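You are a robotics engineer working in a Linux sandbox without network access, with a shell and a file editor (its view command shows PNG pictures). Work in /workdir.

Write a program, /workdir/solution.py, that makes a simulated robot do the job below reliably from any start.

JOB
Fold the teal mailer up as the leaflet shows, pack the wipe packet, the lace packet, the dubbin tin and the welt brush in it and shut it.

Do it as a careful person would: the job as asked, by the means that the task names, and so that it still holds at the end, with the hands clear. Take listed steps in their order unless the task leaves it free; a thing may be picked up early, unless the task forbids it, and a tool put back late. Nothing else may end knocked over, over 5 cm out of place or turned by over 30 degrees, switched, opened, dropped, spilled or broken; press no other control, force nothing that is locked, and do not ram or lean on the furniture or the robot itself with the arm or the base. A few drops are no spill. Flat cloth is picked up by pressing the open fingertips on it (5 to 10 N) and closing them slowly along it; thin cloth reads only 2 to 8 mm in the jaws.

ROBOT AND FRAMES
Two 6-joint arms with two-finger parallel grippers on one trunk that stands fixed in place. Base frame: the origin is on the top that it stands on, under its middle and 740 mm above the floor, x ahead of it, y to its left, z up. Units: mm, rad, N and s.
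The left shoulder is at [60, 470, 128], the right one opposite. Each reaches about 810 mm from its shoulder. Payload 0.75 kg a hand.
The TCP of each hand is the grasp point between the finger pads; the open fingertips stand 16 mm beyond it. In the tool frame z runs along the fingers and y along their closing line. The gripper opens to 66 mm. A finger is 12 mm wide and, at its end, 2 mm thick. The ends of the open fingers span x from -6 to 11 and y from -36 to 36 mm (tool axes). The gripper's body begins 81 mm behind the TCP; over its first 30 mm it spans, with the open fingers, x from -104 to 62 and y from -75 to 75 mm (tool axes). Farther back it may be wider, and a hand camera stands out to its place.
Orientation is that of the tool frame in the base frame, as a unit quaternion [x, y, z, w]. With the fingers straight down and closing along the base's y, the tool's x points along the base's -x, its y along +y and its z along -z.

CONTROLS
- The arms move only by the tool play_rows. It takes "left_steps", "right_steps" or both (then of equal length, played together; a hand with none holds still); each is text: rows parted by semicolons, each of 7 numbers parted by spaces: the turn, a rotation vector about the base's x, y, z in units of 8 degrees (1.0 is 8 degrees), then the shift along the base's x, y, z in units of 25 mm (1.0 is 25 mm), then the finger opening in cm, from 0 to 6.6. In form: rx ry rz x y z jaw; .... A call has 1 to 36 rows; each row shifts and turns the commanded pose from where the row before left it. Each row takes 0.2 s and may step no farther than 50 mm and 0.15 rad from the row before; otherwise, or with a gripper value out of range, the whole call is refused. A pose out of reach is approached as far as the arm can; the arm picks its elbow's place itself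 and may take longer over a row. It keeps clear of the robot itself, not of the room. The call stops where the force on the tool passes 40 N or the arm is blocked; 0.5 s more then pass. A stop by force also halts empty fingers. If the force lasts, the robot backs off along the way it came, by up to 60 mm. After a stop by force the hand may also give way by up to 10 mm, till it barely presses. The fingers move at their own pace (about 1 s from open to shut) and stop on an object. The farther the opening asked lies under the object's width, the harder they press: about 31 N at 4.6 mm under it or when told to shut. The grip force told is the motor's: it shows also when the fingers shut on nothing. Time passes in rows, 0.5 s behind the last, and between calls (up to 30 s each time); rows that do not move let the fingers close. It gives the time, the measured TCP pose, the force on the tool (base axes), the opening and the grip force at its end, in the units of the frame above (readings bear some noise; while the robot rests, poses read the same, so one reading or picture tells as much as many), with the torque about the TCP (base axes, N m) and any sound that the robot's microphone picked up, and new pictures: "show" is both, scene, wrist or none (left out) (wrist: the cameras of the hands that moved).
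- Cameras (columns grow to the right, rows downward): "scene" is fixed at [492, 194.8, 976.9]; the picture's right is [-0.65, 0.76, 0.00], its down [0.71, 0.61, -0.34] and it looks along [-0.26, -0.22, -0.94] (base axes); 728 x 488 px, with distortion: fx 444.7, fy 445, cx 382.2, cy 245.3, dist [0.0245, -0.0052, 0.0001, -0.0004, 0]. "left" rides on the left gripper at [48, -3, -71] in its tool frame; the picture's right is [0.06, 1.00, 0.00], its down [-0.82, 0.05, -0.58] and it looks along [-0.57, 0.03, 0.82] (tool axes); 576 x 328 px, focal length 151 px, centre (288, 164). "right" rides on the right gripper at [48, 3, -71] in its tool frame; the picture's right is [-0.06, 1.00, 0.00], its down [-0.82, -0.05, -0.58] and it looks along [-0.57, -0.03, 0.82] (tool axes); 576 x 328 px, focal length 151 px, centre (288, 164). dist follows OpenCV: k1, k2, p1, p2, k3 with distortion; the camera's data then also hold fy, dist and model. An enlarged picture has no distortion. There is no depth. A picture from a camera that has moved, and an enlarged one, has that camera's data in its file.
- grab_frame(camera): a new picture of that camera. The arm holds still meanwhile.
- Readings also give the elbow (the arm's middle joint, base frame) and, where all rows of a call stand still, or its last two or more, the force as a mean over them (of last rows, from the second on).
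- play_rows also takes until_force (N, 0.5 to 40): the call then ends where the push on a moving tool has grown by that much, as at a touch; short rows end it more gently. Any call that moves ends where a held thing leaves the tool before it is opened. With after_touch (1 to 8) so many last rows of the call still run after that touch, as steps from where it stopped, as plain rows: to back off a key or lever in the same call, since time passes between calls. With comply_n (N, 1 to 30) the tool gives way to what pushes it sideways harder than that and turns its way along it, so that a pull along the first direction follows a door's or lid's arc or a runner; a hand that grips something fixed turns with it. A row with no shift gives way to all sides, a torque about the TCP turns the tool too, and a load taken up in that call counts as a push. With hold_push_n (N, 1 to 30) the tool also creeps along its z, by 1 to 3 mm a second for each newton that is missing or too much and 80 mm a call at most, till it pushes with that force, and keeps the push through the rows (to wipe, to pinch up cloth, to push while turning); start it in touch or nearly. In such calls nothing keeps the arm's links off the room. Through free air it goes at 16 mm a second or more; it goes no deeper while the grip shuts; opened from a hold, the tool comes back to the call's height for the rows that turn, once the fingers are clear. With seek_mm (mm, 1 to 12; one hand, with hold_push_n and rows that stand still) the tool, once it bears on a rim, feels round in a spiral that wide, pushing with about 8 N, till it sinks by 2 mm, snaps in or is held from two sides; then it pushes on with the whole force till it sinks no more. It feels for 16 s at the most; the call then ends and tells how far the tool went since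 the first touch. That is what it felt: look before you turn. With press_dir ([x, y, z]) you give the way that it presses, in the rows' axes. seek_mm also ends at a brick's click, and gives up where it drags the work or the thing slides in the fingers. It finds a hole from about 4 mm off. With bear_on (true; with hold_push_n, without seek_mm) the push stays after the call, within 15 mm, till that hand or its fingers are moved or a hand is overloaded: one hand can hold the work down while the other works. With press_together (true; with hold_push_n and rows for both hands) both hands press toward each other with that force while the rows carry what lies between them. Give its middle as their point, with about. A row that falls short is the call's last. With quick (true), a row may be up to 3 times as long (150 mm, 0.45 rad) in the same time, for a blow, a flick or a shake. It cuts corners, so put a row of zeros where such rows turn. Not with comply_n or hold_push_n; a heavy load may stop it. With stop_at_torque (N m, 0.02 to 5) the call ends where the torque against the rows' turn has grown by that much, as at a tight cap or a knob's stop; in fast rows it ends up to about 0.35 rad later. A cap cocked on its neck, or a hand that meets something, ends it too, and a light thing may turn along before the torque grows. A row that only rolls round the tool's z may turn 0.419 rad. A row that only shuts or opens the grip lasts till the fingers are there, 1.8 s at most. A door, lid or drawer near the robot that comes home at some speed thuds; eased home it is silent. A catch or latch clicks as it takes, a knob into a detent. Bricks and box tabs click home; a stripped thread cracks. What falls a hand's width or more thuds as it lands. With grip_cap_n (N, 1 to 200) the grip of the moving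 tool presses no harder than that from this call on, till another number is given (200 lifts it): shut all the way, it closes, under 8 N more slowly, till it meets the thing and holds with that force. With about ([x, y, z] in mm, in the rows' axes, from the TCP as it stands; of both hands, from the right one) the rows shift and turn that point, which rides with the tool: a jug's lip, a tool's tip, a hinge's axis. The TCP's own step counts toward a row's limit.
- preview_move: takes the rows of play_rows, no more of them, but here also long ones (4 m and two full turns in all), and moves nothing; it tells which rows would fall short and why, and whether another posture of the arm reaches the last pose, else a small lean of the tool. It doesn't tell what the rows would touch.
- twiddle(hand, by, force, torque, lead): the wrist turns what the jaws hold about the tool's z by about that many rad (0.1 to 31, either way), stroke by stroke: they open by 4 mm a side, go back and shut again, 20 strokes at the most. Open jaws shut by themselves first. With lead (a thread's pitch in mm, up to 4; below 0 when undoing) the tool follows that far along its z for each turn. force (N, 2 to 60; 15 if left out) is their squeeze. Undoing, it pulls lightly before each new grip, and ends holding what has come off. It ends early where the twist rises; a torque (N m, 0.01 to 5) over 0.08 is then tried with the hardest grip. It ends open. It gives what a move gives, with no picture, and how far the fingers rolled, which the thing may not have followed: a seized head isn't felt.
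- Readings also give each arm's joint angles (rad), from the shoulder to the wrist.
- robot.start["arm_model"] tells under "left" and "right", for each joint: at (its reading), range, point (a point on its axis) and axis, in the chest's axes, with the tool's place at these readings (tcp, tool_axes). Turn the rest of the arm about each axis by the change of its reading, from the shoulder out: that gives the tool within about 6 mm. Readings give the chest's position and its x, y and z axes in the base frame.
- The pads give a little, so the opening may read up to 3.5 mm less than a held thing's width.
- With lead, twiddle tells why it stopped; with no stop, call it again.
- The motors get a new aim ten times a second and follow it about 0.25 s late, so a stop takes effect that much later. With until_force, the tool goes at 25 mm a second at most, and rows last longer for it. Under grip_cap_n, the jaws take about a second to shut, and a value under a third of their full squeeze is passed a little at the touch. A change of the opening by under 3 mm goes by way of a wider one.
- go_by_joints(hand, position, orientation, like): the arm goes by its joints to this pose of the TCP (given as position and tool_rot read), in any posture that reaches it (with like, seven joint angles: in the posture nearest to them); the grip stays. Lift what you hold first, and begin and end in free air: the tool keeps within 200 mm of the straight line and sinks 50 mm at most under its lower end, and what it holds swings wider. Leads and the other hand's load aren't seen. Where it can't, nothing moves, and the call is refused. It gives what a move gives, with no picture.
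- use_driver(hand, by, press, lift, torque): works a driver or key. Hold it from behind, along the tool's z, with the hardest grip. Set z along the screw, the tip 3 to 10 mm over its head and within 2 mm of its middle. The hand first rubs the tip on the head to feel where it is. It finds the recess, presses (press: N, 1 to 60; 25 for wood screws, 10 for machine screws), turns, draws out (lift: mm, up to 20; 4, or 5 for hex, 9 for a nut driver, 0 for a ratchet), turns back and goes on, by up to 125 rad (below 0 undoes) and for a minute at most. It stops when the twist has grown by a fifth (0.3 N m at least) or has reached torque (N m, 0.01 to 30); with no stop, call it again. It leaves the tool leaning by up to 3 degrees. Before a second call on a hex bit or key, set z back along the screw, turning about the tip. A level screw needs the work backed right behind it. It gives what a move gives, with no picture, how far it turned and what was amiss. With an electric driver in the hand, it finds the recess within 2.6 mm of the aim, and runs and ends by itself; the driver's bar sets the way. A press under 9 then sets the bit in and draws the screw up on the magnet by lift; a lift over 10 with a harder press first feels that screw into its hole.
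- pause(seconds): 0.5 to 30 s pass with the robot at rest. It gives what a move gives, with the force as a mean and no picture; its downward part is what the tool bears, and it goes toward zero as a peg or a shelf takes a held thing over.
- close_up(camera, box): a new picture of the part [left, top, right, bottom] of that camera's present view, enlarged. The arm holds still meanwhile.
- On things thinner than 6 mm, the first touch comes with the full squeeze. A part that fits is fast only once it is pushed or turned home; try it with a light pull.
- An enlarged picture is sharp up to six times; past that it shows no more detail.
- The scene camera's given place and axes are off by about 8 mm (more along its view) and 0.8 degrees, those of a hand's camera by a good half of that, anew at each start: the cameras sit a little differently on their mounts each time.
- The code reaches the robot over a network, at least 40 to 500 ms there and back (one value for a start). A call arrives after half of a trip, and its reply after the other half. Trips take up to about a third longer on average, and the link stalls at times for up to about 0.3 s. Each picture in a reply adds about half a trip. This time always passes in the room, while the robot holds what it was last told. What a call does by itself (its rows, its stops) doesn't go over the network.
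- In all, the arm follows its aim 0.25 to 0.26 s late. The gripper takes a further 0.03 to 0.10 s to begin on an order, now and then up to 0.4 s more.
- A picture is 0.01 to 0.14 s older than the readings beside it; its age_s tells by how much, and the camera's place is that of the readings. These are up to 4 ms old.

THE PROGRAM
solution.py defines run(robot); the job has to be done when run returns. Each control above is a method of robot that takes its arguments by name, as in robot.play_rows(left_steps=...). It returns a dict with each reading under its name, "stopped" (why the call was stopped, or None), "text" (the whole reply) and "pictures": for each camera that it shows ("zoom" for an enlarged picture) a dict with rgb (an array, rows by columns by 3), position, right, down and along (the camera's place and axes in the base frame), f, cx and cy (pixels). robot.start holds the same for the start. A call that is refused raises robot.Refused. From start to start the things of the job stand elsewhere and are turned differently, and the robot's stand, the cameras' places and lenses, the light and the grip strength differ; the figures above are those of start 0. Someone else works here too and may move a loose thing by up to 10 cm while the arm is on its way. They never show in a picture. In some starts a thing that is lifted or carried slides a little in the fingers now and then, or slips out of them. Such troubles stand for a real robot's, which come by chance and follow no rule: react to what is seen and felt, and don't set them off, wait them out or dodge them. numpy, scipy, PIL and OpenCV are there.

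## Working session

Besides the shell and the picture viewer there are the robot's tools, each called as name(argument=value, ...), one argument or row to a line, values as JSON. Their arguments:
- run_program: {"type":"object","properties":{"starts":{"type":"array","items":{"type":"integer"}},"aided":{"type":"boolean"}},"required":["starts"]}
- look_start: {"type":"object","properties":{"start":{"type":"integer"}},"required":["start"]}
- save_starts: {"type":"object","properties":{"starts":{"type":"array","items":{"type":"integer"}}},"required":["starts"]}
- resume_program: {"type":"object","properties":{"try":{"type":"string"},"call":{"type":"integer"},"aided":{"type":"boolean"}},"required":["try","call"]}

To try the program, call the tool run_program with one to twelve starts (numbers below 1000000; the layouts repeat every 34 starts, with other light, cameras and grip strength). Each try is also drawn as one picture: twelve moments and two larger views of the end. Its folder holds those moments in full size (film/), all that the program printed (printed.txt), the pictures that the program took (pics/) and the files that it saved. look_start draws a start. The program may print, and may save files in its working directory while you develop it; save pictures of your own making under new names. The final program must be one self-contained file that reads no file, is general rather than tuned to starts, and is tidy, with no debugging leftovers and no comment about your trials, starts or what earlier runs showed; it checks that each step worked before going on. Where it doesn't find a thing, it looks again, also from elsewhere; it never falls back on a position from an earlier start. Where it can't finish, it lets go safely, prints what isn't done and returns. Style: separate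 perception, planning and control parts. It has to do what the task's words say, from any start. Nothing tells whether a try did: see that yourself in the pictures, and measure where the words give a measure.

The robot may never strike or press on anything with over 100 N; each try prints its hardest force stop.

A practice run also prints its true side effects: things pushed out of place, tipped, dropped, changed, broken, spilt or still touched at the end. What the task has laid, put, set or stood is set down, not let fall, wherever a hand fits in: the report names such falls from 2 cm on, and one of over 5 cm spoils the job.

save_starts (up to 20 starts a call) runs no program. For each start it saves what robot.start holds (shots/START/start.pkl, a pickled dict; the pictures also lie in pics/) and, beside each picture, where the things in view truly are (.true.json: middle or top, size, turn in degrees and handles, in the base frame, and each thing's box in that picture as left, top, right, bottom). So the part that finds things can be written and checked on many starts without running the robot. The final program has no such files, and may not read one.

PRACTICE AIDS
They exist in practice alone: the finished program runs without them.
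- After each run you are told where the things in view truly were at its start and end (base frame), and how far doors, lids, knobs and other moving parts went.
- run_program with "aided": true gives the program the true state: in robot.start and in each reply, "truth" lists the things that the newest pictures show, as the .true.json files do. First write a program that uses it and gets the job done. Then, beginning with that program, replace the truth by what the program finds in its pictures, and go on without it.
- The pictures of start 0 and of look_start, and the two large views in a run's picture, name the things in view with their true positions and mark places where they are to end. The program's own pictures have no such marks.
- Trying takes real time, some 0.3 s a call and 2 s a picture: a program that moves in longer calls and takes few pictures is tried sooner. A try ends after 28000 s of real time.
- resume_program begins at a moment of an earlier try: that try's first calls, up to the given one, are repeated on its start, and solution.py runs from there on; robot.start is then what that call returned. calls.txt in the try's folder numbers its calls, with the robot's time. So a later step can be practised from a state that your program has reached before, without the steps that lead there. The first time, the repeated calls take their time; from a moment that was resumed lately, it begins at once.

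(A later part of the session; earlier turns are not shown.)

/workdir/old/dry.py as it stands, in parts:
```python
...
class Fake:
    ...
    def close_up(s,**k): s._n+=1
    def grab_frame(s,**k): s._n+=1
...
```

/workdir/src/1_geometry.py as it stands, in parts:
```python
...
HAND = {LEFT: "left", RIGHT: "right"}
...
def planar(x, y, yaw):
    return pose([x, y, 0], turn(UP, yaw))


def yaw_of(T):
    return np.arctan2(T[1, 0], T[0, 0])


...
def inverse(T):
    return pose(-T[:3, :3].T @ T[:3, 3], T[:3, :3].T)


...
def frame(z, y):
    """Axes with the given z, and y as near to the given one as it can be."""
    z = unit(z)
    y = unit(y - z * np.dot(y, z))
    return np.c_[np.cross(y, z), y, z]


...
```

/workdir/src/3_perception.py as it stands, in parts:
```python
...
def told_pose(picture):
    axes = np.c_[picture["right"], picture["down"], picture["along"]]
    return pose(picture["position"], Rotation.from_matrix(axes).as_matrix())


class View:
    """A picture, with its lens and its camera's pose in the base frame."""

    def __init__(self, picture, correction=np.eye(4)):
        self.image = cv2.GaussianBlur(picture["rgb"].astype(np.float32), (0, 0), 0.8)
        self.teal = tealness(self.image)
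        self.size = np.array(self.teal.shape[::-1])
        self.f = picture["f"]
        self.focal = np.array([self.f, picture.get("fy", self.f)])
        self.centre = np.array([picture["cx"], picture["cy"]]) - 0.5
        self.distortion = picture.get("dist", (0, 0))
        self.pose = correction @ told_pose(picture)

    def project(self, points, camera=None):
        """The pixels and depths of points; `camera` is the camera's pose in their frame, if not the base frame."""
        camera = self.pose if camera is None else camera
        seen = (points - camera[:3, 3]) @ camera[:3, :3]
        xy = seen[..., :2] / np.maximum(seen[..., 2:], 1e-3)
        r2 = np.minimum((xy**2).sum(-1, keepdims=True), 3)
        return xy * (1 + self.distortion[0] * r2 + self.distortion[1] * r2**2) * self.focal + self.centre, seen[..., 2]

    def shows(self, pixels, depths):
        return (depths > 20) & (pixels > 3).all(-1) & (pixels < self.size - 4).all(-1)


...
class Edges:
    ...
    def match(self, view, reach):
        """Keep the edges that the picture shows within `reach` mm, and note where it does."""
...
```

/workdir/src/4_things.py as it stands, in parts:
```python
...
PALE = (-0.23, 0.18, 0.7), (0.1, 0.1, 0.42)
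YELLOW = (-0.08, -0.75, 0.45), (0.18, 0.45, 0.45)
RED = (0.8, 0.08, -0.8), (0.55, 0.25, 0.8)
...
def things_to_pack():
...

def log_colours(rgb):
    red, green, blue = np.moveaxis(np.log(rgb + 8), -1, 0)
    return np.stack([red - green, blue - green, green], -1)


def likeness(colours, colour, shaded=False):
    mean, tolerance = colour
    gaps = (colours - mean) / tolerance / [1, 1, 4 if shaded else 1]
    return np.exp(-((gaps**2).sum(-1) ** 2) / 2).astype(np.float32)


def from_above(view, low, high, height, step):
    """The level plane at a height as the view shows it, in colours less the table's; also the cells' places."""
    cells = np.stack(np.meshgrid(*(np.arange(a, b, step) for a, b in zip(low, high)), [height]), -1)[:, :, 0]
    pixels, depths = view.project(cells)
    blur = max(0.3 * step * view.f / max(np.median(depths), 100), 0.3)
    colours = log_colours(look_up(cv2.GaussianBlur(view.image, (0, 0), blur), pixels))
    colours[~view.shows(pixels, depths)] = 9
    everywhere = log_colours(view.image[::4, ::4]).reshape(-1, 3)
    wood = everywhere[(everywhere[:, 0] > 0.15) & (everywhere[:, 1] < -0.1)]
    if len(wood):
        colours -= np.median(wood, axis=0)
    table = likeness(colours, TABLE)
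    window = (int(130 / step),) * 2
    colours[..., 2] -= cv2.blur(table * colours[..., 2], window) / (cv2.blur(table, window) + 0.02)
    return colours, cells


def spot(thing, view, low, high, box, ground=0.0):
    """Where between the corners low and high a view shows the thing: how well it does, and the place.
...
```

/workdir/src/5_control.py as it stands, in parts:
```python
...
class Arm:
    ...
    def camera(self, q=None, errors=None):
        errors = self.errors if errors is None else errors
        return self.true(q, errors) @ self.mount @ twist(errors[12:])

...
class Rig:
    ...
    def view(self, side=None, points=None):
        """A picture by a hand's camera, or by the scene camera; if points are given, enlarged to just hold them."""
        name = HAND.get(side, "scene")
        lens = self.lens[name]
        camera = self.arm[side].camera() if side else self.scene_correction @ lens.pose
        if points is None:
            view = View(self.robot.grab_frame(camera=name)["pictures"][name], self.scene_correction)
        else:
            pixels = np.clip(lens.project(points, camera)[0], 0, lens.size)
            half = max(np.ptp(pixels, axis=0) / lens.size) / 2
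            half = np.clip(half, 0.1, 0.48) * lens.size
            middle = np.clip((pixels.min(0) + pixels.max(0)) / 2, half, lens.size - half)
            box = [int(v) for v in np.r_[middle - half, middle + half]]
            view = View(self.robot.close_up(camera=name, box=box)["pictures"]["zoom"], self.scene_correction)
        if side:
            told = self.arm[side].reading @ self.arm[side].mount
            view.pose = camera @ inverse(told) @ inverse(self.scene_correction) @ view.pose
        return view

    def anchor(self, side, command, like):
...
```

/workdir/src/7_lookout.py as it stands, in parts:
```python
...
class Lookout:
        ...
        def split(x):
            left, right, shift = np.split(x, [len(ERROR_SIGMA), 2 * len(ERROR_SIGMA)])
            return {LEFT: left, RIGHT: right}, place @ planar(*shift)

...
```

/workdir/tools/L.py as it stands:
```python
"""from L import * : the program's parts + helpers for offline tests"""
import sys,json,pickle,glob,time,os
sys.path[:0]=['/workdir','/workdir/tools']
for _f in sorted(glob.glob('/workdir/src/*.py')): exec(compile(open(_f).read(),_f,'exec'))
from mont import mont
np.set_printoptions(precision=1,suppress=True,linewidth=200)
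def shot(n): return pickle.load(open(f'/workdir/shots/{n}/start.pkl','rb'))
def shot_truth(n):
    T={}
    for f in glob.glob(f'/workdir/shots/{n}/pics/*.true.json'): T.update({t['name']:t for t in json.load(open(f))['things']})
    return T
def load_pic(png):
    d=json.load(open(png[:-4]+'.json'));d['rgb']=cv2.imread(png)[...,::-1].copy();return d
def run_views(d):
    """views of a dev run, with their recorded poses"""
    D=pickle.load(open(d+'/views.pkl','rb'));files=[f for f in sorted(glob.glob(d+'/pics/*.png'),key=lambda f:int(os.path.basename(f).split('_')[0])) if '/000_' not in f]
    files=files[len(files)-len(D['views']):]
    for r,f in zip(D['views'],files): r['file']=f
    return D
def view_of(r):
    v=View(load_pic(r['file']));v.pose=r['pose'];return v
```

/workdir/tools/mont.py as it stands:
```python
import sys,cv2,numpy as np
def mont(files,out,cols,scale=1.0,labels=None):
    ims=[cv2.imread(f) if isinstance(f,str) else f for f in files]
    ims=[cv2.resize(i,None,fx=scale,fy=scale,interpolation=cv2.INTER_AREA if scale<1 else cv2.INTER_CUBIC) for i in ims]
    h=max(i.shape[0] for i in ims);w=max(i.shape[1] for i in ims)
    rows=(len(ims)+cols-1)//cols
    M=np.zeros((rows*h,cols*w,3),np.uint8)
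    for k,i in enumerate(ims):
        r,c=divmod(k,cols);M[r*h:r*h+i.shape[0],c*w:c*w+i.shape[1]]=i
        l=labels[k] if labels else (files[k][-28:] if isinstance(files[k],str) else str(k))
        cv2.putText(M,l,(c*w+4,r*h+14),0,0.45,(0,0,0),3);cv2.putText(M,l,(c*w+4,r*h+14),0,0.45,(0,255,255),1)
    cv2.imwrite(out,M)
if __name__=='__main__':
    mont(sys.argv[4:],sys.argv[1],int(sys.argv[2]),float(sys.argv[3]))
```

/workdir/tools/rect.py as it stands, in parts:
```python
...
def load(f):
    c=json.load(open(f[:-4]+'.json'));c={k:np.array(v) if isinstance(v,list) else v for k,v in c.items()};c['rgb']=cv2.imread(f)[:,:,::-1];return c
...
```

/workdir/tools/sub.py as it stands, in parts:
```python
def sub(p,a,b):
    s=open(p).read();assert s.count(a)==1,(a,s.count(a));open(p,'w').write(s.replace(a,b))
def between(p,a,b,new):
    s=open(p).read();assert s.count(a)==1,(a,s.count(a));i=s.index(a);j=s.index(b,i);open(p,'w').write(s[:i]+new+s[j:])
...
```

View /workdir/view/m.png

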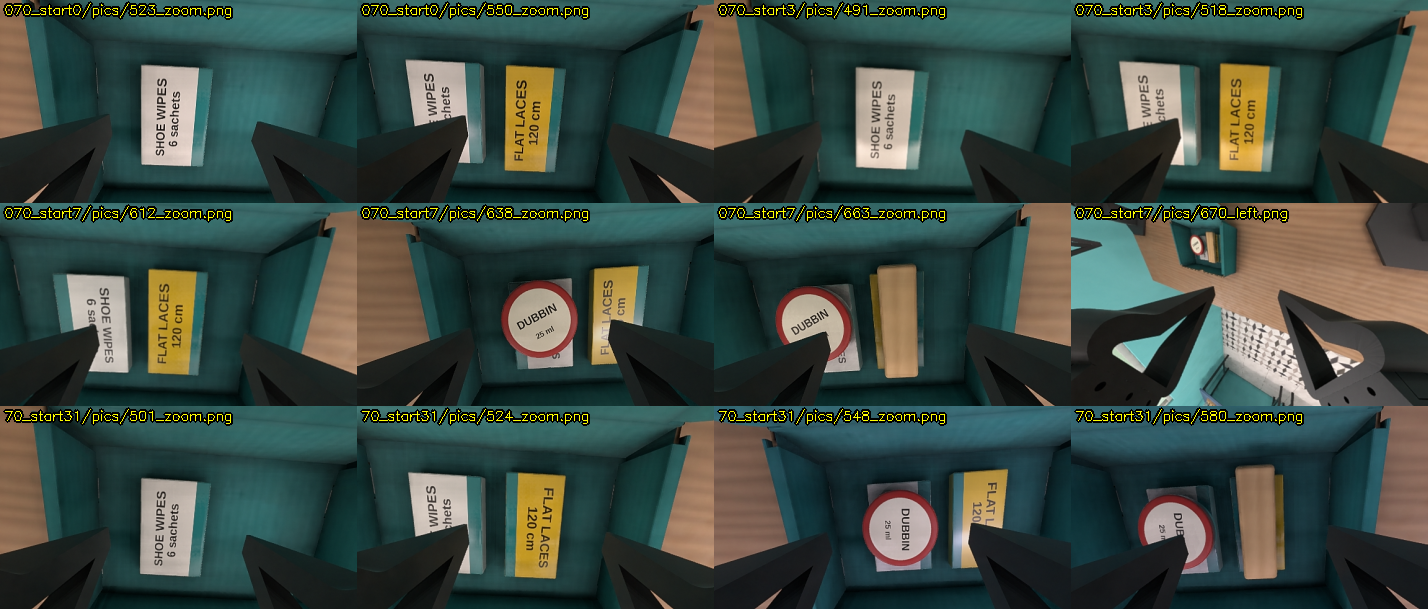

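```bash
cd /workdir && cat > tools/b.py <<'E'
from L import *
import re
TH={t.name:t for t in things_to_pack()}
rows={}
for d in sorted(glob.glob('/workdir/runs/069_*')+glob.glob('/workdir/runs/070_*')):
    D=run_views(d)
    for l in open(d+'/log.txt'):
        m=re.match(r' SPOT v(\d+) (\w+ \w+) ([\d.-]+) \((\S+) (\S+) (\S+)\) true \((\S+) (\S+) (\S+)\)',l)
        if not m: continue
        r=D['views'][int(m[1])];t=TH[m[2]];c=np.array([float(m[i]) for i in (7,8,9)])
        if t.name not in r['fresh']: continue
        v=view_of(r);g=c[2]-t.size[2]/2
        col,cells=from_above(v,c[:2]-70,c[:2]+70,g+t.size[2],1.5)
        mid=col[np.linalg.norm(cells[...,:2]-c[:2],axis=-1)<9]
        mid=mid[mid[:,2]>=np.median(mid[:,2])]
        rows.setdefault((t.name,r['by'],'box' if g>2 else 'table'),[]).append([*np.median(mid,0),float(m[3])])
np.set_printoptions(precision=2)
for k,v in sorted(rows.items()):
    v=np.array(v);v=v[v[:,0]<5]
    print(k,len(v),*[np.percentile(v[:,i],[0,10,50,90,100]) for i in range(4)])
E
cd tools && python3 b.py; cd ..; tools/sl 070 8 12 | cut -c1-160 | head -40
```

```text
('dubbin tin', 'find_things', 'table') 79 [-0.4  -0.24 -0.21 -0.19 -0.18] [0.13 0.13 0.15 0.2  0.25] [-1.05 -0.03  0.67  0.71  0.75] [0.02 0.06 0.43 0.54 0.6 ]
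('dubbin tin', 'sight', 'box') 16 [-0.19 -0.18 -0.17 -0.16 -0.16] [0.14 0.14 0.14 0.15 0.15] [0.52 0.52 0.54 0.56 0.56] [0.45 0.47 0.52 0.56 0.59]
('dubbin tin', 'sight', 'table') 39 [-0.21 -0.21 -0.19 -0.19 -0.18] [0.1  0.12 0.13 0.14 0.15] [0.5  0.55 0.61 0.68 0.74] [0.47 0.55 0.64 0.68 0.72]
('lace packet', 'find_things', 'box') 16 [-0.13 -0.1  -0.04 -0.02 -0.02] [-0.83 -0.81 -0.73 -0.38 -0.07] [-0.26 -0.01  0.29  0.41  0.42] [0. 0. 0. 0. 0.]
('lace packet', 'find_things', 'table') 65 [-0.24 -0.18 -0.12 -0.06 -0.05] [-0.72 -0.65 -0.48 -0.    0.25] [-1.16  0.43  0.48  0.54  0.68] [0.   0.13 0.44 0.59 0.68]
('lace packet', 'sight', 'box') 18 [-0.01 -0.01 -0.    0.    0.  ] [-1.05 -1.04 -0.98 -0.84 -0.58] [-0.01  0.1   0.13  0.16  0.18] [0.09 0.57 0.83 0.86 0.87]
('lace packet', 'sight', 'table') 53 [-0.28 -0.05 -0.03 -0.02 -0.02] [-1.08 -1.04 -0.95 -0.74  0.13] [-0.9   0.33  0.44  0.5   0.59] [0.18 0.52 0.71 0.75 0.78]
('welt brush', 'find_things', 'table') 37 [-0.36 -0.05 -0.03 -0.02 -0.02] [-0.1  -0.09 -0.07 -0.04  0.19] [-1.06  0.32  0.38  0.42  0.47] [0.   0.66 0.84 0.89 0.9 ]
('welt brush', 'sight', 'box') 16 [-0.02 -0.02 -0.01 -0.01 -0.01] [-0.08 -0.08 -0.07 -0.06 -0.06] [0.02 0.03 0.05 0.06 0.07] [0.8  0.81 0.82 0.86 0.87]
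('welt brush', 'sight', 'table') 55 [-0.3  -0.05 -0.04 -0.02 -0.01] [-0.09 -0.09 -0.07 -0.07  0.16] [-1.15  0.22  0.28  0.37  0.45] [0.19 0.53 0.74 0.82 0.88]
('wipe packet', 'find_things', 'table') 35 [-0.28 -0.26 -0.21 -0.21 -0.19] [0.18 0.19 0.21 0.24 0.27] [-0.49  0.59  0.65  0.7   0.71] [0.27 0.38 0.73 0.85 0.86]
('wipe packet', 'sight', 'box') 19 [-0.21 -0.2  -0.2  -0.19 -0.19] [0.2  0.2  0.21 0.22 0.22] [0.5  0.52 0.54 0.58 0.6 ] [0.87 0.89 0.91 0.94 0.94]
('wipe packet', 'sight', 'table') 61 [-0.23 -0.22 -0.21 -0.2  -0.2 ] [0.17 0.18 0.19 0.21 0.22] [0.55 0.6  0.68 0.74 0.78] [0.45 0.53 0.84 0.87 0.9 ]
STEP 12 pack the wipe packet #432 t706
 LOOK35 #435 (231 -2 -0) err(-2.6 -5.0 -0.1) agree 0.83
 grasp:1488 #440 l(-1 97 29) e(-1 2 -1) F(2 -3 -0) w36
 grasp:1489 #441 l(-1 97 30) e(-1 2 -0) F(2 -3 -0) w8 | (234 3 2) 1 
 LOOK36 #450 (173 -1 0) err(-2.3 -4.1 -0.8) agree 0.80
 SPOT v139 wipe packet 0.83 (60 327 0) true (59 326 9) dyaw 0 tilt 0
 SPOT v140 wipe packet 0.52 (16 308 0) true (16 307 9) dyaw 0 tilt 0
 SPOT v141 wipe packet 0.84 (18 308 0) true (16 307 9) dyaw 0 tilt 0
 SPOT v142 wipe packet 0.63 (83 280 0) true (82 280 9) dyaw -1 tilt 0
 SPOT v143 wipe packet 0.88 (83 280 0) true (82 280 9) dyaw -1 tilt 0
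 SPOT v144 wipe packet 0.86 (82 278 0) true (82 280 9) dyaw -1 tilt 0
 SPOT v145 wipe packet 0.87 (84 280 0) true (82 280 9) dyaw -1 tilt 0
 SPOT v146 wipe packet 0.85 (82 278 0) true (82 280 9) dyaw -1 tilt 0
 SPOT v147 wipe packet 0.88 (84 280 0) true (82 280 9) dyaw -1 tilt 0
 SPOT v148 wipe packet 0.87 (82 279 0) true (82 280 9) dyaw -1 tilt 0
pack the wipe packet: the wipe packet does not keep its place
 release:1511 #517 l(-88 279 46) e(1 -3 2) F(-1 -0 -1) w66 | (175 3 2) 1 
 release:1511 #521 r(78 -251 192) e(-0 -2 2) F(1 0 2) w66
 LOOK37 #526 (173 -1 0) err(-2.1 -3.9 -0.8) agree 0.80
 SPOT v152 wipe packet 0.88 (83 280 0) true (82 280 9) dyaw -1 tilt 0
 SPOT v153 wipe packet 0.87 (82 278 0) true (82 280 9) dyaw -1 tilt 0
 SPOT v154 wipe packet 0.87 (83 280 0) true (82 280 9) dyaw -1 tilt 0
 SPOT v155 wipe packet 0.93 (167 -31 3) true (170 -29 12) dyaw -1 tilt 0
```

```bash
cd /workdir && grep -l "held thing left" runs/06[4-9]_*/log.txt runs/07*/log.txt | while read f; do echo == $f; grep -nE "STEP|held thing" $f | grep -B1 "held thing" | cut -c1-130; done | head -70; grep -B3 -A8 "held thing left" runs/069_start3/log.txt | tail -22 | cut -c1-170
```

```text
== runs/064_start0/log.txt
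133:STEP 12 roll the right side in #373 t671
140:  STOP stopped in row 32 (right hand): the held thing left the tool; the comm
== runs/064_start8/log.txt
93:STEP 9 raise the back wall and roll the left side in #269 t425
109:  STOP stopped in row 32 (left hand): the held thing left the tool; the comma
== runs/069_start0/log.txt
137:STEP 11 roll the right side in #378 t674
144:  STOP stopped in row 32 (right hand): the held thing left the tool; the comm
== runs/069_start16/log.txt
139:STEP 11 roll the right side in #383 t667
146:  STOP stopped in row 32 (right hand): the held thing left the tool; the comm
== runs/069_start3/log.txt
174:STEP 13 pack the lace packet #458 t774
178:  STOP stopped in row 16 (left hand): the held thing left the tool; the comma
179:pack the lace packet: stopped in row 16 (left hand): the held thing left the tool; the commanded pose is now the measured one
== runs/069_start7/log.txt
102:STEP 9 raise the back wall and roll the left side in #287 t427
119:  STOP stopped in row 32 (left hand): the held thing left the tool; the comma
== runs/070_start0/log.txt
146:STEP 11 roll the right side in #384 t685
153:  STOP stopped in row 32 (right hand): the held thing left the tool; the comm
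== runs/070_start11/log.txt
144:STEP 11 roll the right side in #398 t674
151:  STOP stopped in row 32 (right hand): the held thing left the tool; the comm
== runs/070_start31/log.txt
203:STEP 18 shut the lid #580 t1102
214:  STOP stopped in row 2 (right hand): the held thing left the tool; the comma
== runs/070_start7/log.txt
138:STEP 11 roll the right side in #397 t579
145:  STOP stopped in row 32 (right hand): the held thing left the tool; the comm
146:  STOP stopped (right hand): the held thing left the tool; the commanded pose
 LOOK36 #461 (172 -0 -0) err(-0.9 -2.1 -0.1) agree 0.83 cpu1
 hover:1708 #462 t777 l(20 252 195) e(0 2 4) F(0 -0 -2) w66
 SPOT v149 lace packet 0.71 (366 317 0) true (366 320 9) dyaw 0 tilt 0
  STOP stopped in row 16 (left hand): the held thing left the tool; the comma
pack the lace packet: stopped in row 16 (left hand): the held thing left the tool; the commanded pose is now the measured one
 release:1452 #475 t798 l(-2 103 86) e(0 0 4) F(3 -4 -1) w14
 swing_up:1462 #478 t803 l(20 249 191) e(-0 -1 1) F(2 -2 2) w66
 release:1452 #479 t805 r(81 -246 191) e(-0 1 1) F(1 1 -1) w66
 swing_up:1462 #482 t809 r(19 -249 190) e(-1 1 -0) F(2 1 2) w66
 LOOK37 #485 (172 -0 -0) err(-1.0 -2.1 -0.0) agree 0.83 cpu1
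 hover:1708 #486 t812 l(20 249 192) e(-1 -1 1) F(-0 -1 -2) w66
 SPOT v153 lace packet 0.00 (478 340 0) true (172 211 9) dyaw -85 tilt 0
pack the lace packet: the lace packet is not where it was
```

```bash
cd /workdir && cat > tools/c.py <<'E'
from L import *
import re
# jumps of the mailer between the supposed and the found place
for d in sorted(glob.glob('/workdir/runs/069_*')+glob.glob('/workdir/runs/070_*')):
    D=pickle.load(open(d+'/views.pkl','rb'));step=''
    out=[]
    for l in open(d+'/log.txt'):
        if l.startswith('STEP'): step=l.split()[1]
        m=re.match(r' LOOK(\d+) #\d+ \((\S+) (\S+) (\S+)\)',l)
        if m:
            P=D['looks'][int(m[1])]['place'];e=np.array([float(m[2]),float(m[3])])-P[:2,3];a=float(m[4])-np.degrees(yaw_of(P))
            if np.linalg.norm(e)>16 or abs(a)>6: out.append(f's{step}:({e[0]:.0f},{e[1]:.0f},{a:.0f})')
    print(d[-11:],*out)
E
cd tools && python3 c.py
```

```text
/069_start0
069_start11 s7:(16,3,-1)
069_start16 s2:(1,-17,-4)
/069_start2 s2:(9,-22,-2) s13:(37,-169,51)
069_start23
/069_start3 s2:(-24,-6,-1)
069_start30
069_start31
/069_start7 s13:(106,-85,-18)
/069_start8
/070_start0
070_start11
070_start13
070_start16 s18:(13,5,-7)
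/070_start2 s2:(8,-23,-2)
070_start23
/070_start3 s2:(-25,-9,-3)
070_start31 s18:(5,-1,-9)
/070_start7
/070_start8
```

```bash
cd /workdir && tools/sl 070 31 18 | cut -c1-170 | tail -n +4 | head -50; tools/sl 070 11 18 | cut -c1-170 | tail -n +6 | head -30
```

```text
 shut_lid:1902 #591 l(-73 62 17) e(1 0 0) F(1 3 0) w0 lid=49
 shut_lid:1903 #592 l(-66 62 7) e(1 0 1) F(1 -2 15) w0 | (177 -2 2) 0 
 lead_tuck_in:1884 #597 r(19 48 143) e(-0 0 -1) F(0 5 1) w46
  follow(0 -0 -2) #599 r(21 48 138) e(1 -2 -1) F(0 0 2) w46 lid=51
  follow(-0 0 -2) #600 r(26 49 133) e(2 -1 2) F(-1 -5 0) w44 lid=54 tuck=63
  follow(-0 0 -3) #601 r(27 49 126) e(2 -1 1) F(0 -3 0) w42 lid=56 tuck=75
  follow(-2 1 -3) #604 r(27 49 119) e(1 -1 0) F(2 -4 1) w39 | (176 -2 2) 0  lid=60 tuck=91
  follow(-2 1 -4) #606 r(25 48 110) e(-2 -2 -2) F(3 1 5) w37 | (172 -5 2) -3  lid=62 tuck=104
  STOP stopped in row 2 (right hand): the held thing left the tool; the comma
  follow(-3 1 -2) #610 r(30 48 106) e(2 -2 -1) F(6 -2 0) w34 | (171 -5 2) -3  lid=67 tuck=100
  follow(-1 0 -2) #613 r(29 51 97) e(-2 1 -2) F(4 4 0) w34 | (168 -8 2) -5  lid=70 tuck=106
  follow(-1 0 -0) #614 r(35 50 93) e(0 0 3) F(-2 -5 3) w36 lid=73 tuck=98
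  follow(-1 0 -2) #615 r(38 50 82) e(1 -0 -0) F(-1 -3 3) w37 lid=79 tuck=94
  follow(-1 0 -2) #616 r(39 49 77) e(0 -1 0) F(-1 -4 2) w37 lid=82 tuck=92
 lead_tuck_in:1887 #617 r(39 48 75) e(-3 -2 -5) F(2 5 1) w38 lid=86 tuck=89
 shut_lid:1908 #618 r(50 48 81) e(-6 -2 -4) F(-0 5 3) w56 | (180 -4 2) -9 
 shut_lid:1909 #619 r(51 48 66) e(-7 -2 3) F(-1 2 20) w56 | (181 -3 2) -9  lid=98 tuck=81 wing+=89 wing-=89
 shut_lid:1910 #620 r(60 48 131) e(2 -2 -2) F(0 0 -2) w56
 shut_lid:1911 #621 l(-81 134 97) e(1 2 1) F(-0 -3 -1) w0
 LOOK46 #627 (177 -3 -9) err(-4.2 -0.3 0.2) agree 0.81 lid=91/98 tuck=90/81 top+=81/89 inner+=99/90 top-=81/89 inner-=99/90
DONE #627 back=84 bear+=90 bear-=90 front=86 fear+=90 fear-=90 inner+=90 inner-=90 lid=98 outer+=90 outer-=90 top+=89 top-=89 tuck=81 wing+=89 wing-=89
END t=1189 real=1630=90
 lead_tuck_in:1884 #629 r(21 49 144) e(2 1 1) F(0 0 -1) w46 | (172 0 2) -1 
  follow(-0 0 -3) #631 r(20 49 136) e(-1 -1 -1) F(0 1 4) w46 | (171 -1 2) -1  lid=51 tuck=60
  follow(-0 0 -2) #632 r(25 48 132) e(2 -2 -1) F(0 -5 0) w45 | (172 -1 2) -1  lid=54 tuck=64
  follow(-1 0 -3) #634 r(25 49 125) e(1 -1 -1) F(1 -4 0) w42 | (171 -1 2) -1  lid=56 tuck=77
  follow(-1 0 -2) #635 r(27 50 121) e(2 -0 2) F(1 -6 1) w39 | (171 0 2) -1  lid=58 tuck=87
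  follow(-2 0 -3) #636 r(28 50 114) e(2 0 1) F(0 -5 3) w35 | (171 -1 2) -1  lid=61 tuck=97
  follow(-2 1 -3) #638 r(29 49 108) e(2 -1 0) F(4 -2 1) w35 | (170 -1 2) -2  lid=64 tuck=103
  follow(-2 1 -4) #640 r(29 51 99) e(-1 1 -1) F(4 1 3) w34 lid=68 tuck=110
  follow(-2 0 -3) #642 r(32 50 91) e(-1 0 0) F(-0 -4 1) w38 | (169 -1 2) -2  lid=72 tuck=106
  follow(-1 0 -3) #643 r(38 49 81) e(1 -1 -2) F(0 -3 1) w36 | (169 -1 2) -3  lid=80 tuck=100
  follow(-2 0 -2) #644 r(38 49 78) e(0 -1 1) F(-1 -6 2) w36
 lead_tuck_in:1887 #645 r(42 49 75) e(0 -1 -6) F(2 5 1) w38 lid=85 tuck=90
 shut_lid:1908 #646 r(52 50 82) e(-3 -0 -4) F(1 5 2) w56 | (179 2 2) -6 
 shut_lid:1909 #647 r(54 49 64) e(-3 -1 1) F(-1 4 18) w56 lid=98 tuck=81 wing-=89
 shut_lid:1910 #648 r(60 51 131) e(3 1 -2) F(0 -1 -3) w56 | (179 3 2) -6 
 shut_lid:1911 #649 l(-83 132 96) e(-1 0 -0) F(-1 -2 0) w0
 LOOK47 #655 (176 1 -6) err(-3.4 -1.9 -0.2) agree 0.92 lid=91/98 tuck=90/81 top+=71/89 inner+=99/91 top-=81/89 inner-=99/91
DONE #655 back=84 bear+=90 bear-=90 front=86 fear+=90 fear-=90 inner+=91 inner-=91 lid=98 outer+=90 outer-=90 top+=89 top-=89 tuck=81 wing+=89 wing-=89
END t=1071 real=1568=104
```

View /workdir/runs/070_start31/film.png

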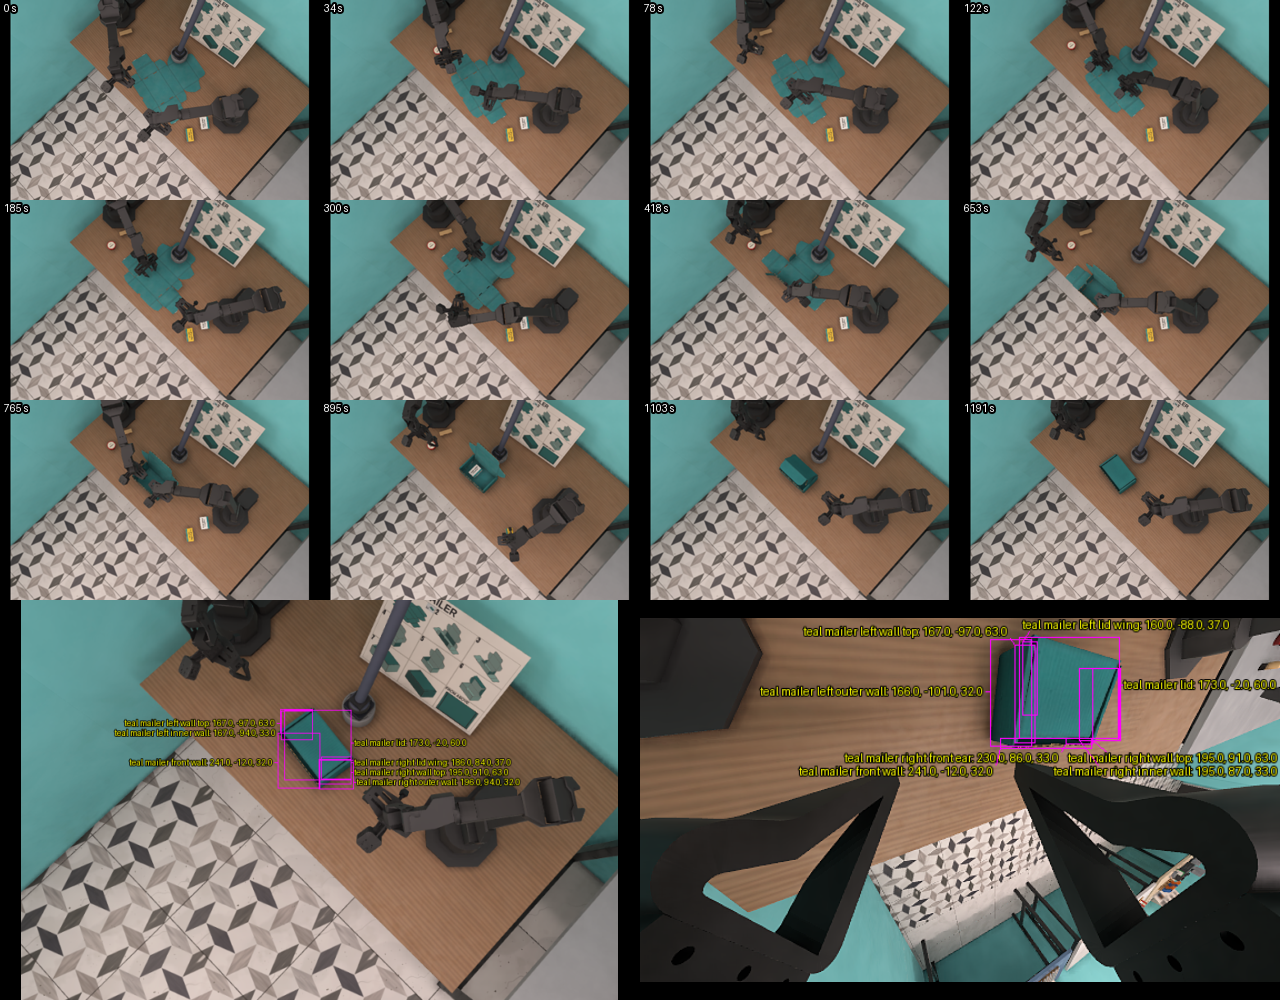

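```bash
cd /workdir && tools/sl 070 0 1 | cut -c1-130 | grep -vE "SPOT.* 0\.[0-2]" | head -34; tools/sl 070 2 15 | cut -c1-130 | head; for s in 2 8 11 13 16 23 31; do python3 - <<E
import pickle
S=pickle.load(open('/workdir/runs/070_start$s/state19.pkl','rb'));a=S['mailer']['angles'];print($s,[round(a[k]) for k in ('back','lid','tuck','front','wing+','wing-')],round(a['back']+a['lid']))
E
done; grep -h "LOOK" runs/070_*/log.txt | awk '{print}' | grep -oE "agree [0-9.]+" | sort | head -8 | tr '\n' ' '
```

```text
STEP 1 make room #29 t51
 SPOT v18 wipe packet 0.38 (178 362 0) true (172 371 9) dyaw -7 tilt 0
 SPOT v18 lace packet 0.62 (273 241 0) true (269 247 9) dyaw -1 tilt 0
 SPOT v18 dubbin tin 0.46 (244 -330 0) true (244 -330 9) dyaw -46 tilt 0
 SPOT v18 welt brush 0.89 (138 -299 0) true (137 -298 10) dyaw -1 tilt 0
 SPOT v19 wipe packet 0.86 (178 367 0) true (172 371 9) dyaw -1 tilt 0
 SPOT v19 lace packet 0.52 (273 242 0) true (269 247 9) dyaw 0 tilt 0
 SPOT v20 dubbin tin 0.45 (242 -334 0) true (244 -330 9) dyaw -46 tilt 0
 SPOT v20 welt brush 0.84 (138 -300 0) true (137 -298 10) dyaw -1 tilt 0
 SPOT v21 dubbin tin 0.35 (246 -331 0) true (244 -330 9) dyaw -46 tilt 0
 SPOT v23 dubbin tin 0.56 (243 -331 0) true (244 -330 9) dyaw -46 tilt 0
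make room: the lace packet is not where it was
 release:1511 #44 l(187 184 43) e(-2 2 -1) F(-0 0 1) w66 | (184 -3 2) 27 
 release:1511 #48 r(30 -150 198) e(0 3 -2) F(-1 -1 -0) w66
 SPOT v25 lace packet 0.64 (344 184 0) true (340 190 9) dyaw -1 tilt 0
 SPOT v27 lace packet 0.43 (344 185 0) true (340 190 9) dyaw -1 tilt 0
 SPOT v28 lace packet 0.69 (344 184 0) true (340 190 9) dyaw -1 tilt 0
 SPOT v29 lace packet 0.75 (300 320 0) true (295 324 9) dyaw -1 tilt 0
STEP 15 pack the welt brush #537 t764
 LOOK38 #540 (176 2 0) err(-2.4 1.3 0.3) agree 0.83
 SPOT v164 welt brush 0.19 (92 -153 0) true (114 -178 10) dyaw 68 tilt 0
pack the welt brush: the welt brush is not where it was
 release:1511 #545 l(25 248 190) e(-1 0 -0) F(2 -1 0) w66 | (178 1 2) 0 
 release:1511 #548 r(-97 -263 44) e(-0 -1 -0) F(1 2 0) w64
 LOOK39 #554 (175 2 0) err(-2.5 1.3 0.3) agree 0.82
 SPOT v168 welt brush 0.89 (113 -177 0) true (114 -178 10) dyaw 1 tilt 0
 SPOT v169 welt brush 0.01 (123 187 0) true (114 -178 10) dyaw -81 tilt 0
 SPOT v170 welt brush 0.30 (156 -181 0) true (114 -178 10) dyaw 3 tilt 0
2 [85, 91, 90, 85, 88, 89] 176
8 [85, 92, 87, 85, 89, 88] 176
11 [85, 91, 90, 86, 89, 88] 176
13 [85, 91, 86, 85, 91, 91] 176
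16 [86, 91, 90, 84, 89, 90] 176
23 [85, 91, 87, 86, 88, 90] 176
31 [85, 91, 90, 86, 88, 88] 176
agree 0.50 agree 0.51 agree 0.51 agree 0.52 agree 0.52 agree 0.54 agree 0.54 agree 0.54 
```

```bash
cd /workdir && cat > tools/c.py <<'E'
from L import *
import re
for d in sorted(sum([glob.glob('/workdir/runs/%s_*'%r) for r in sys.argv[1:]],[])):
    try: D=pickle.load(open(d+'/views.pkl','rb'))
    except Exception: continue
    steps=[(int(l.split('#')[1].split()[0]),int(l.split()[1])) for l in open(d+'/log.txt') if l.startswith('STEP')]
    out=[];last={}
    for v in D['views']:
        st=max([s for c,s in steps if c<=v['call']]+[0])
        for n in ('wipe packet','lace packet','dubbin tin','welt brush'):
            t=v['truth'].get(n)
            if t:
                c=np.array(t['centre'][:2])
                if n in last and np.linalg.norm(c-last[n])>4 and t['centre'][2]<11: out.append(f"s{st}:{n[:4]}{last[n].astype(int)}>{c.astype(int)}".replace('  ',' '))
                last[n]=c
    print(d[-11:],*out)
E
cd tools && python3 c.py 064 069 070
```

```text
/064_start0 s2:lace[269 247]>[297 325]
064_start10
064_start12
064_start16 s1:dubb[ 289 -224]>[ 283 -338] s2:welt[ 97 -250]>[ 101 -261]
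/064_start2 s1:dubb[ 295 -185]>[ 303 -343] s2:welt[ 23 -152]>[ 22 -260]
064_start23 s1:lace[ 69 249]>[ 61 282] s2:welt[ 247 -301]>[ 280 -321]
064_start25 s2:lace[296 229]>[304 320]
/064_start3 s2:welt[ 201 -234]>[ 140 -280]
064_start30 s1:wipe[193 244]>[144 301] s2:dubb[ 50 -204]>[ 45 -283]
064_start31 s1:dubb[ 240 -291]>[ 302 -270] s2:dubb[ 302 -270]>[ 305 -341]
/064_start6 s2:dubb[ 73 -241]>[ 73 -283]
/064_start8 s1:lace[202 250]>[201 325] s2:welt[ 239 -285]>[ 245 -316]
/069_start0 s2:lace[269 247]>[274 323] s12:wipe[172 371]>[228 322] s12:lace[274 323]>[302 305]
069_start11 s1:wipe[164 296]>[146 320] s2:dubb[ 258 -305]>[ 264 -341] s15:welt[ 63 -318]>[ 64 -244]
069_start16 s1:dubb[ 289 -224]>[ 285 -339] s2:welt[ 97 -250]>[ 101 -261] s13:lace[214 489]>[282 497]
/069_start2 s1:dubb[ 295 -185]>[ 303 -341] s2:welt[ 23 -152]>[ 22 -260] s12:wipe[ 5 303]>[169 -30]
069_start23 s1:lace[ 69 249]>[241 401] s2:welt[ 247 -301]>[ 282 -319] s12:wipe[173 325]>[219 267] s15:welt[ 282 -319]>[ 300 -258]
/069_start3 s1:welt[ 201 -234]>[ 261 -261] s2:welt[ 261 -261]>[ 259 -320] s13:lace[366 320]>[172 211]
069_start30 s1:wipe[193 244]>[126 279] s1:dubb[ 50 -204]>[  5 -149] s2:dubb[  5 -149]>[  4 -282]
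069_start31 s2:dubb[ 240 -291]>[ 247 -342] s12:wipe[196 391]>[260 354] s12:lace[307 376]>[324 368] s15:welt[ 123 -341]>[ 153 -275]
/069_start7 s1:wipe[164 317]>[144 321] s1:dubb[ 207 -215]>[ 124 -279] s2:welt[ 366 -156]>[ 304 -320] s13:lace[ -9 354]>[-47 290] s13:lace[-47 290]>[175 24]
/069_start8 s1:lace[202 250]>[200 325] s2:welt[ 239 -285]>[ 246 -316] s12:wipe[ 59 326]>[ 60 253]
/070_start0 s1:lace[269 247]>[340 190] s2:lace[340 190]>[295 324] s12:wipe[172 371]>[240 395]
070_start11 s1:wipe[164 296]>[184 323] s2:dubb[ 258 -305]>[ 264 -341] s15:welt[ 63 -318]>[ 131 -292]
070_start13 s1:lace[298 244]>[309 320] s2:welt[ 132 -252]>[ 101 -278]
070_start16 s1:dubb[ 289 -224]>[ 284 -338] s2:welt[ 97 -250]>[ 103 -260] s12:wipe[160 342]>[209 341] s13:lace[214 489]>[282 490]
/070_start2 s1:dubb[ 295 -185]>[ 302 -344] s2:welt[ 23 -152]>[ 82 -261] s12:wipe[ 5 303]>[ 48 285] s13:lace[230 488]>[299 489] s15:welt[ 82 -261]>[ 114 -178] s15:welt[ 114 -178]>[ 151 -205]
070_start23 s1:lace[ 69 249]>[220 423] s2:welt[ 247 -301]>[ 285 -319] s12:wipe[173 325]>[219 324]
/070_start3 s2:welt[ 201 -234]>[ 201 -319]
070_start31 s2:dubb[ 240 -291]>[ 245 -342] s12:wipe[196 391]>[265 417] s15:welt[ 123 -341]>[ 136 -270]
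/070_start7 s1:wipe[164 317]>[143 322] s1:dubb[ 207 -215]>[ 124 -279] s2:welt[ 366 -156]>[ 306 -320] s13:lace[ -9 354]>[ 7 310] s13:lace[ 7 310]>[-34 308] s13:lace[-34 308]>[ 23 282] s13:lace[ 23 282]>[ 81 253]
/070_start8 s1:lace[202 250]>[200 324] s2:welt[ 239 -285]>[ 245 -317] s12:wipe[ 59 326]>[ 16 307] s12:wipe[ 16 307]>[ 82 280]
```

```bash
cd /workdir/tools && cat sub.py && cat > e1.py <<'E'
from sub import *
sub(V,'''class View:
    """A picture, with its lens and its camera's pose in the base frame."""

    def __init__(self, picture, correction=np.eye(4)):
''','''def log_colours(rgb):
    red, green, blue = np.moveaxis(np.log(rgb + 8), -1, 0)
    return np.stack([red - green, blue - green, green], -1)


def table_colour(image):
    colours = log_colours(image[::4, ::4]).reshape(-1, 3)
    return np.median(colours[(colours[:, 0] > 0.15) & (colours[:, 1] < -0.1)], axis=0)


class View:
    """A picture, with its lens, its camera's pose in the base frame, and the table's colour to that camera."""

    def __init__(self, picture, correction=np.eye(4), table=None):
''')
sub(V,'''        self.pose = correction @ told_pose(picture)
''','''        self.pose = correction @ told_pose(picture)
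        self.table = table_colour(self.image) if table is None else table
''')
between(T,'def log_colours(rgb):','def likeness(','')
sub(T,'''    colours[~view.shows(pixels, depths)] = 9
    everywhere = log_colours(view.image[::4, ::4]).reshape(-1, 3)
    wood = everywhere[(everywhere[:, 0] > 0.15) & (everywhere[:, 1] < -0.1)]
    if len(wood):
        colours -= np.median(wood, axis=0)
''','''    colours[~view.shows(pixels, depths)] = 9
''')
sub(T,"(0, 0), blur), pixels))\n","(0, 0), blur), pixels)) - view.table\n")
sub(T,"YELLOW = (-0.08, -0.75, 0.45), (0.18, 0.45, 0.45)","YELLOW = (-0.06, -0.8, 0.45), (0.18, 0.5, 0.45)")
sub(C,'''            view = View(self.robot.grab_frame(camera=name)["pictures"][name], self.scene_correction)
''','''            picture = self.robot.grab_frame(camera=name)["pictures"][name]
''')
sub(C,'''            view = View(self.robot.close_up(camera=name, box=box)["pictures"]["zoom"], self.scene_correction)
        if side:
            told = self.arm[side].reading @ self.arm[side].mount
            view.pose = camera @ inverse(told) @ inverse(self.scene_correction) @ view.pose
        return view
''','''            picture = self.robot.close_up(camera=name, box=box)["pictures"]["zoom"]
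        correction = camera @ inverse(self.arm[side].reading @ self.arm[side].mount) if side else self.scene_correction
        return View(picture, correction, lens.table)
''')
E
cat > b.py <<'E'
from L import *
import re
from multiprocessing import Pool
TH={t.name:t for t in things_to_pack()}
def one(d):
    out=[]
    D=run_views(d);ref={s:View(load_pic(d+f'/pics/000_{HAND.get(s,"scene")}.png')).table for s in (None,1,-1)}
    for l in open(d+'/log.txt'):
        m=re.match(r' SPOT v(\d+) (\w+ \w+) ([\d.-]+) \((\S+) (\S+) (\S+)\) true \((\S+) (\S+) (\S+)\)',l)
        if not m: continue
        r=D['views'][int(m[1])];t=TH[m[2]];c=np.array([float(m[i]) for i in (7,8,9)]);g=float(m[6])
        v=view_of(r);v.table=ref[r['side']];ml=r['truth']['teal mailer'];box=planar(*ml['centre'][:2],np.radians(ml['yaw']-90))
        if r['by']=='sight': sc,P=spot(t,v,c[:2]-25,c[:2]+25,box,g)
        else: sc,P=spot(t,v,(-110,-620),(540,620),box)
        out.append(((t.name,r['by'],'box' if g>2 else 'table'),float(m[3]),sc,np.linalg.norm(P[:2,3]-c[:2]),d[-11:],m[1]))
    return out
rows={}
for o in Pool(8).map(one,sorted(glob.glob('/workdir/runs/069_*')+glob.glob('/workdir/runs/070_*'))):
    for k,*v in o: rows.setdefault(k,[]).append(v)
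np.set_printoptions(precision=2)
for k,v in sorted(rows.items()):
    a=np.array([x[:3] for x in v]);print(k,len(v),*[np.percentile(a[:,i],[0,10,50,90]) for i in range(2)],'false:',[(round(x[1],2),*x[3:]) for x in v if x[2]>15 and x[1]>0.2])
E
python3 e1.py; nproc; time OMP_NUM_THREADS=1 python3 b.py
```

```text
def sub(p,a,b):
    s=open(p).read();assert s.count(a)==1,(a,s.count(a));open(p,'w').write(s.replace(a,b))
def between(p,a,b,new):
    s=open(p).read();assert s.count(a)==1,(a,s.count(a));i=s.index(a);j=s.index(b,i);open(p,'w').write(s[:i]+new+s[j:])
G,M,V,T,C,P,K,S=['/workdir/src/'+n+'.py' for n in '1_geometry 2_model 3_perception 4_things 5_control 6_planning 7_lookout 8_steps'.split()]
H='/workdir/dev/hooks.py'
2
('dubbin tin', 'find_things', 'table') 111 [0.01 0.05 0.33 0.54] [0.01 0.04 0.32 0.53] false: []
('dubbin tin', 'sight', 'box') 16 [0.45 0.47 0.52 0.56] [0.41 0.42 0.51 0.56] false: []
('dubbin tin', 'sight', 'table') 39 [0.47 0.55 0.64 0.68] [0.42 0.49 0.62 0.7 ] false: []
('lace packet', 'find_things', 'table') 123 [0.   0.   0.06 0.56] [0.   0.   0.05 0.54] false: []
('lace packet', 'sight', 'box') 18 [0.09 0.57 0.83 0.86] [0.81 0.85 0.88 0.89] false: []
('lace packet', 'sight', 'table') 54 [0.   0.49 0.71 0.75] [0.   0.52 0.72 0.78] false: []
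('welt brush', 'find_things', 'table') 63 [0.   0.01 0.73 0.89] [0.   0.01 0.67 0.89] false: [(np.float32(0.22), '070_start16', '20'), (np.float32(0.31), '/070_start2', '170')]
('welt brush', 'sight', 'box') 16 [0.8  0.81 0.82 0.86] [0.83 0.84 0.87 0.89] false: []
('welt brush', 'sight', 'table') 55 [0.19 0.53 0.74 0.82] [0.19 0.5  0.71 0.81] false: []
('wipe packet', 'find_things', 'table') 60 [0.06 0.12 0.4  0.84] [0.07 0.12 0.39 0.84] false: [(np.float32(0.25), '/069_start2', '20'), (np.float32(0.27), '/069_start7', '18'), (np.float32(0.24), '/070_start2', '20'), (np.float32(0.27), '/070_start7', '18')]
('wipe packet', 'sight', 'box') 20 [0.87 0.89 0.91 0.94] [0.   0.91 0.94 0.95] false: []
('wipe packet', 'sight', 'table') 60 [0.45 0.53 0.84 0.87] [0.44 0.53 0.84 0.87] false: []
real	2m57.040s
user	5m37.854s
sys	0m4.961s
```

```bash
cd /workdir/tools && cat > b.py <<'E'
from L import *
np.set_printoptions(precision=2)
A=[]
for n in sorted(int(x) for x in os.listdir('/workdir/shots')):
    s=shot(n);row=[]
    for k in ('scene','left','right'):
        v=View(s['pictures'][k]);c=log_colours(v.image[::4,::4]).reshape(-1,3);w=(c[:,0]>0.15)&(c[:,1]<-0.1)
        row+=[w.mean(),*v.table]
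    A.append(row)
A=np.array(A);print(len(A));print(A.min(0));print(np.median(A,0));print(A.max(0))
E
python3 b.py
```

```text
34
[ 0.19  0.19 -0.32  4.47  0.15  0.19 -0.32  4.6   0.12  0.19 -0.33  4.58]
[ 0.27  0.26 -0.26  4.67  0.23  0.27 -0.24  4.88  0.25  0.25 -0.24  4.77]
[ 0.38  0.31 -0.2   4.9   0.31  0.34 -0.14  5.22  0.34  0.33 -0.14  5.06]
```

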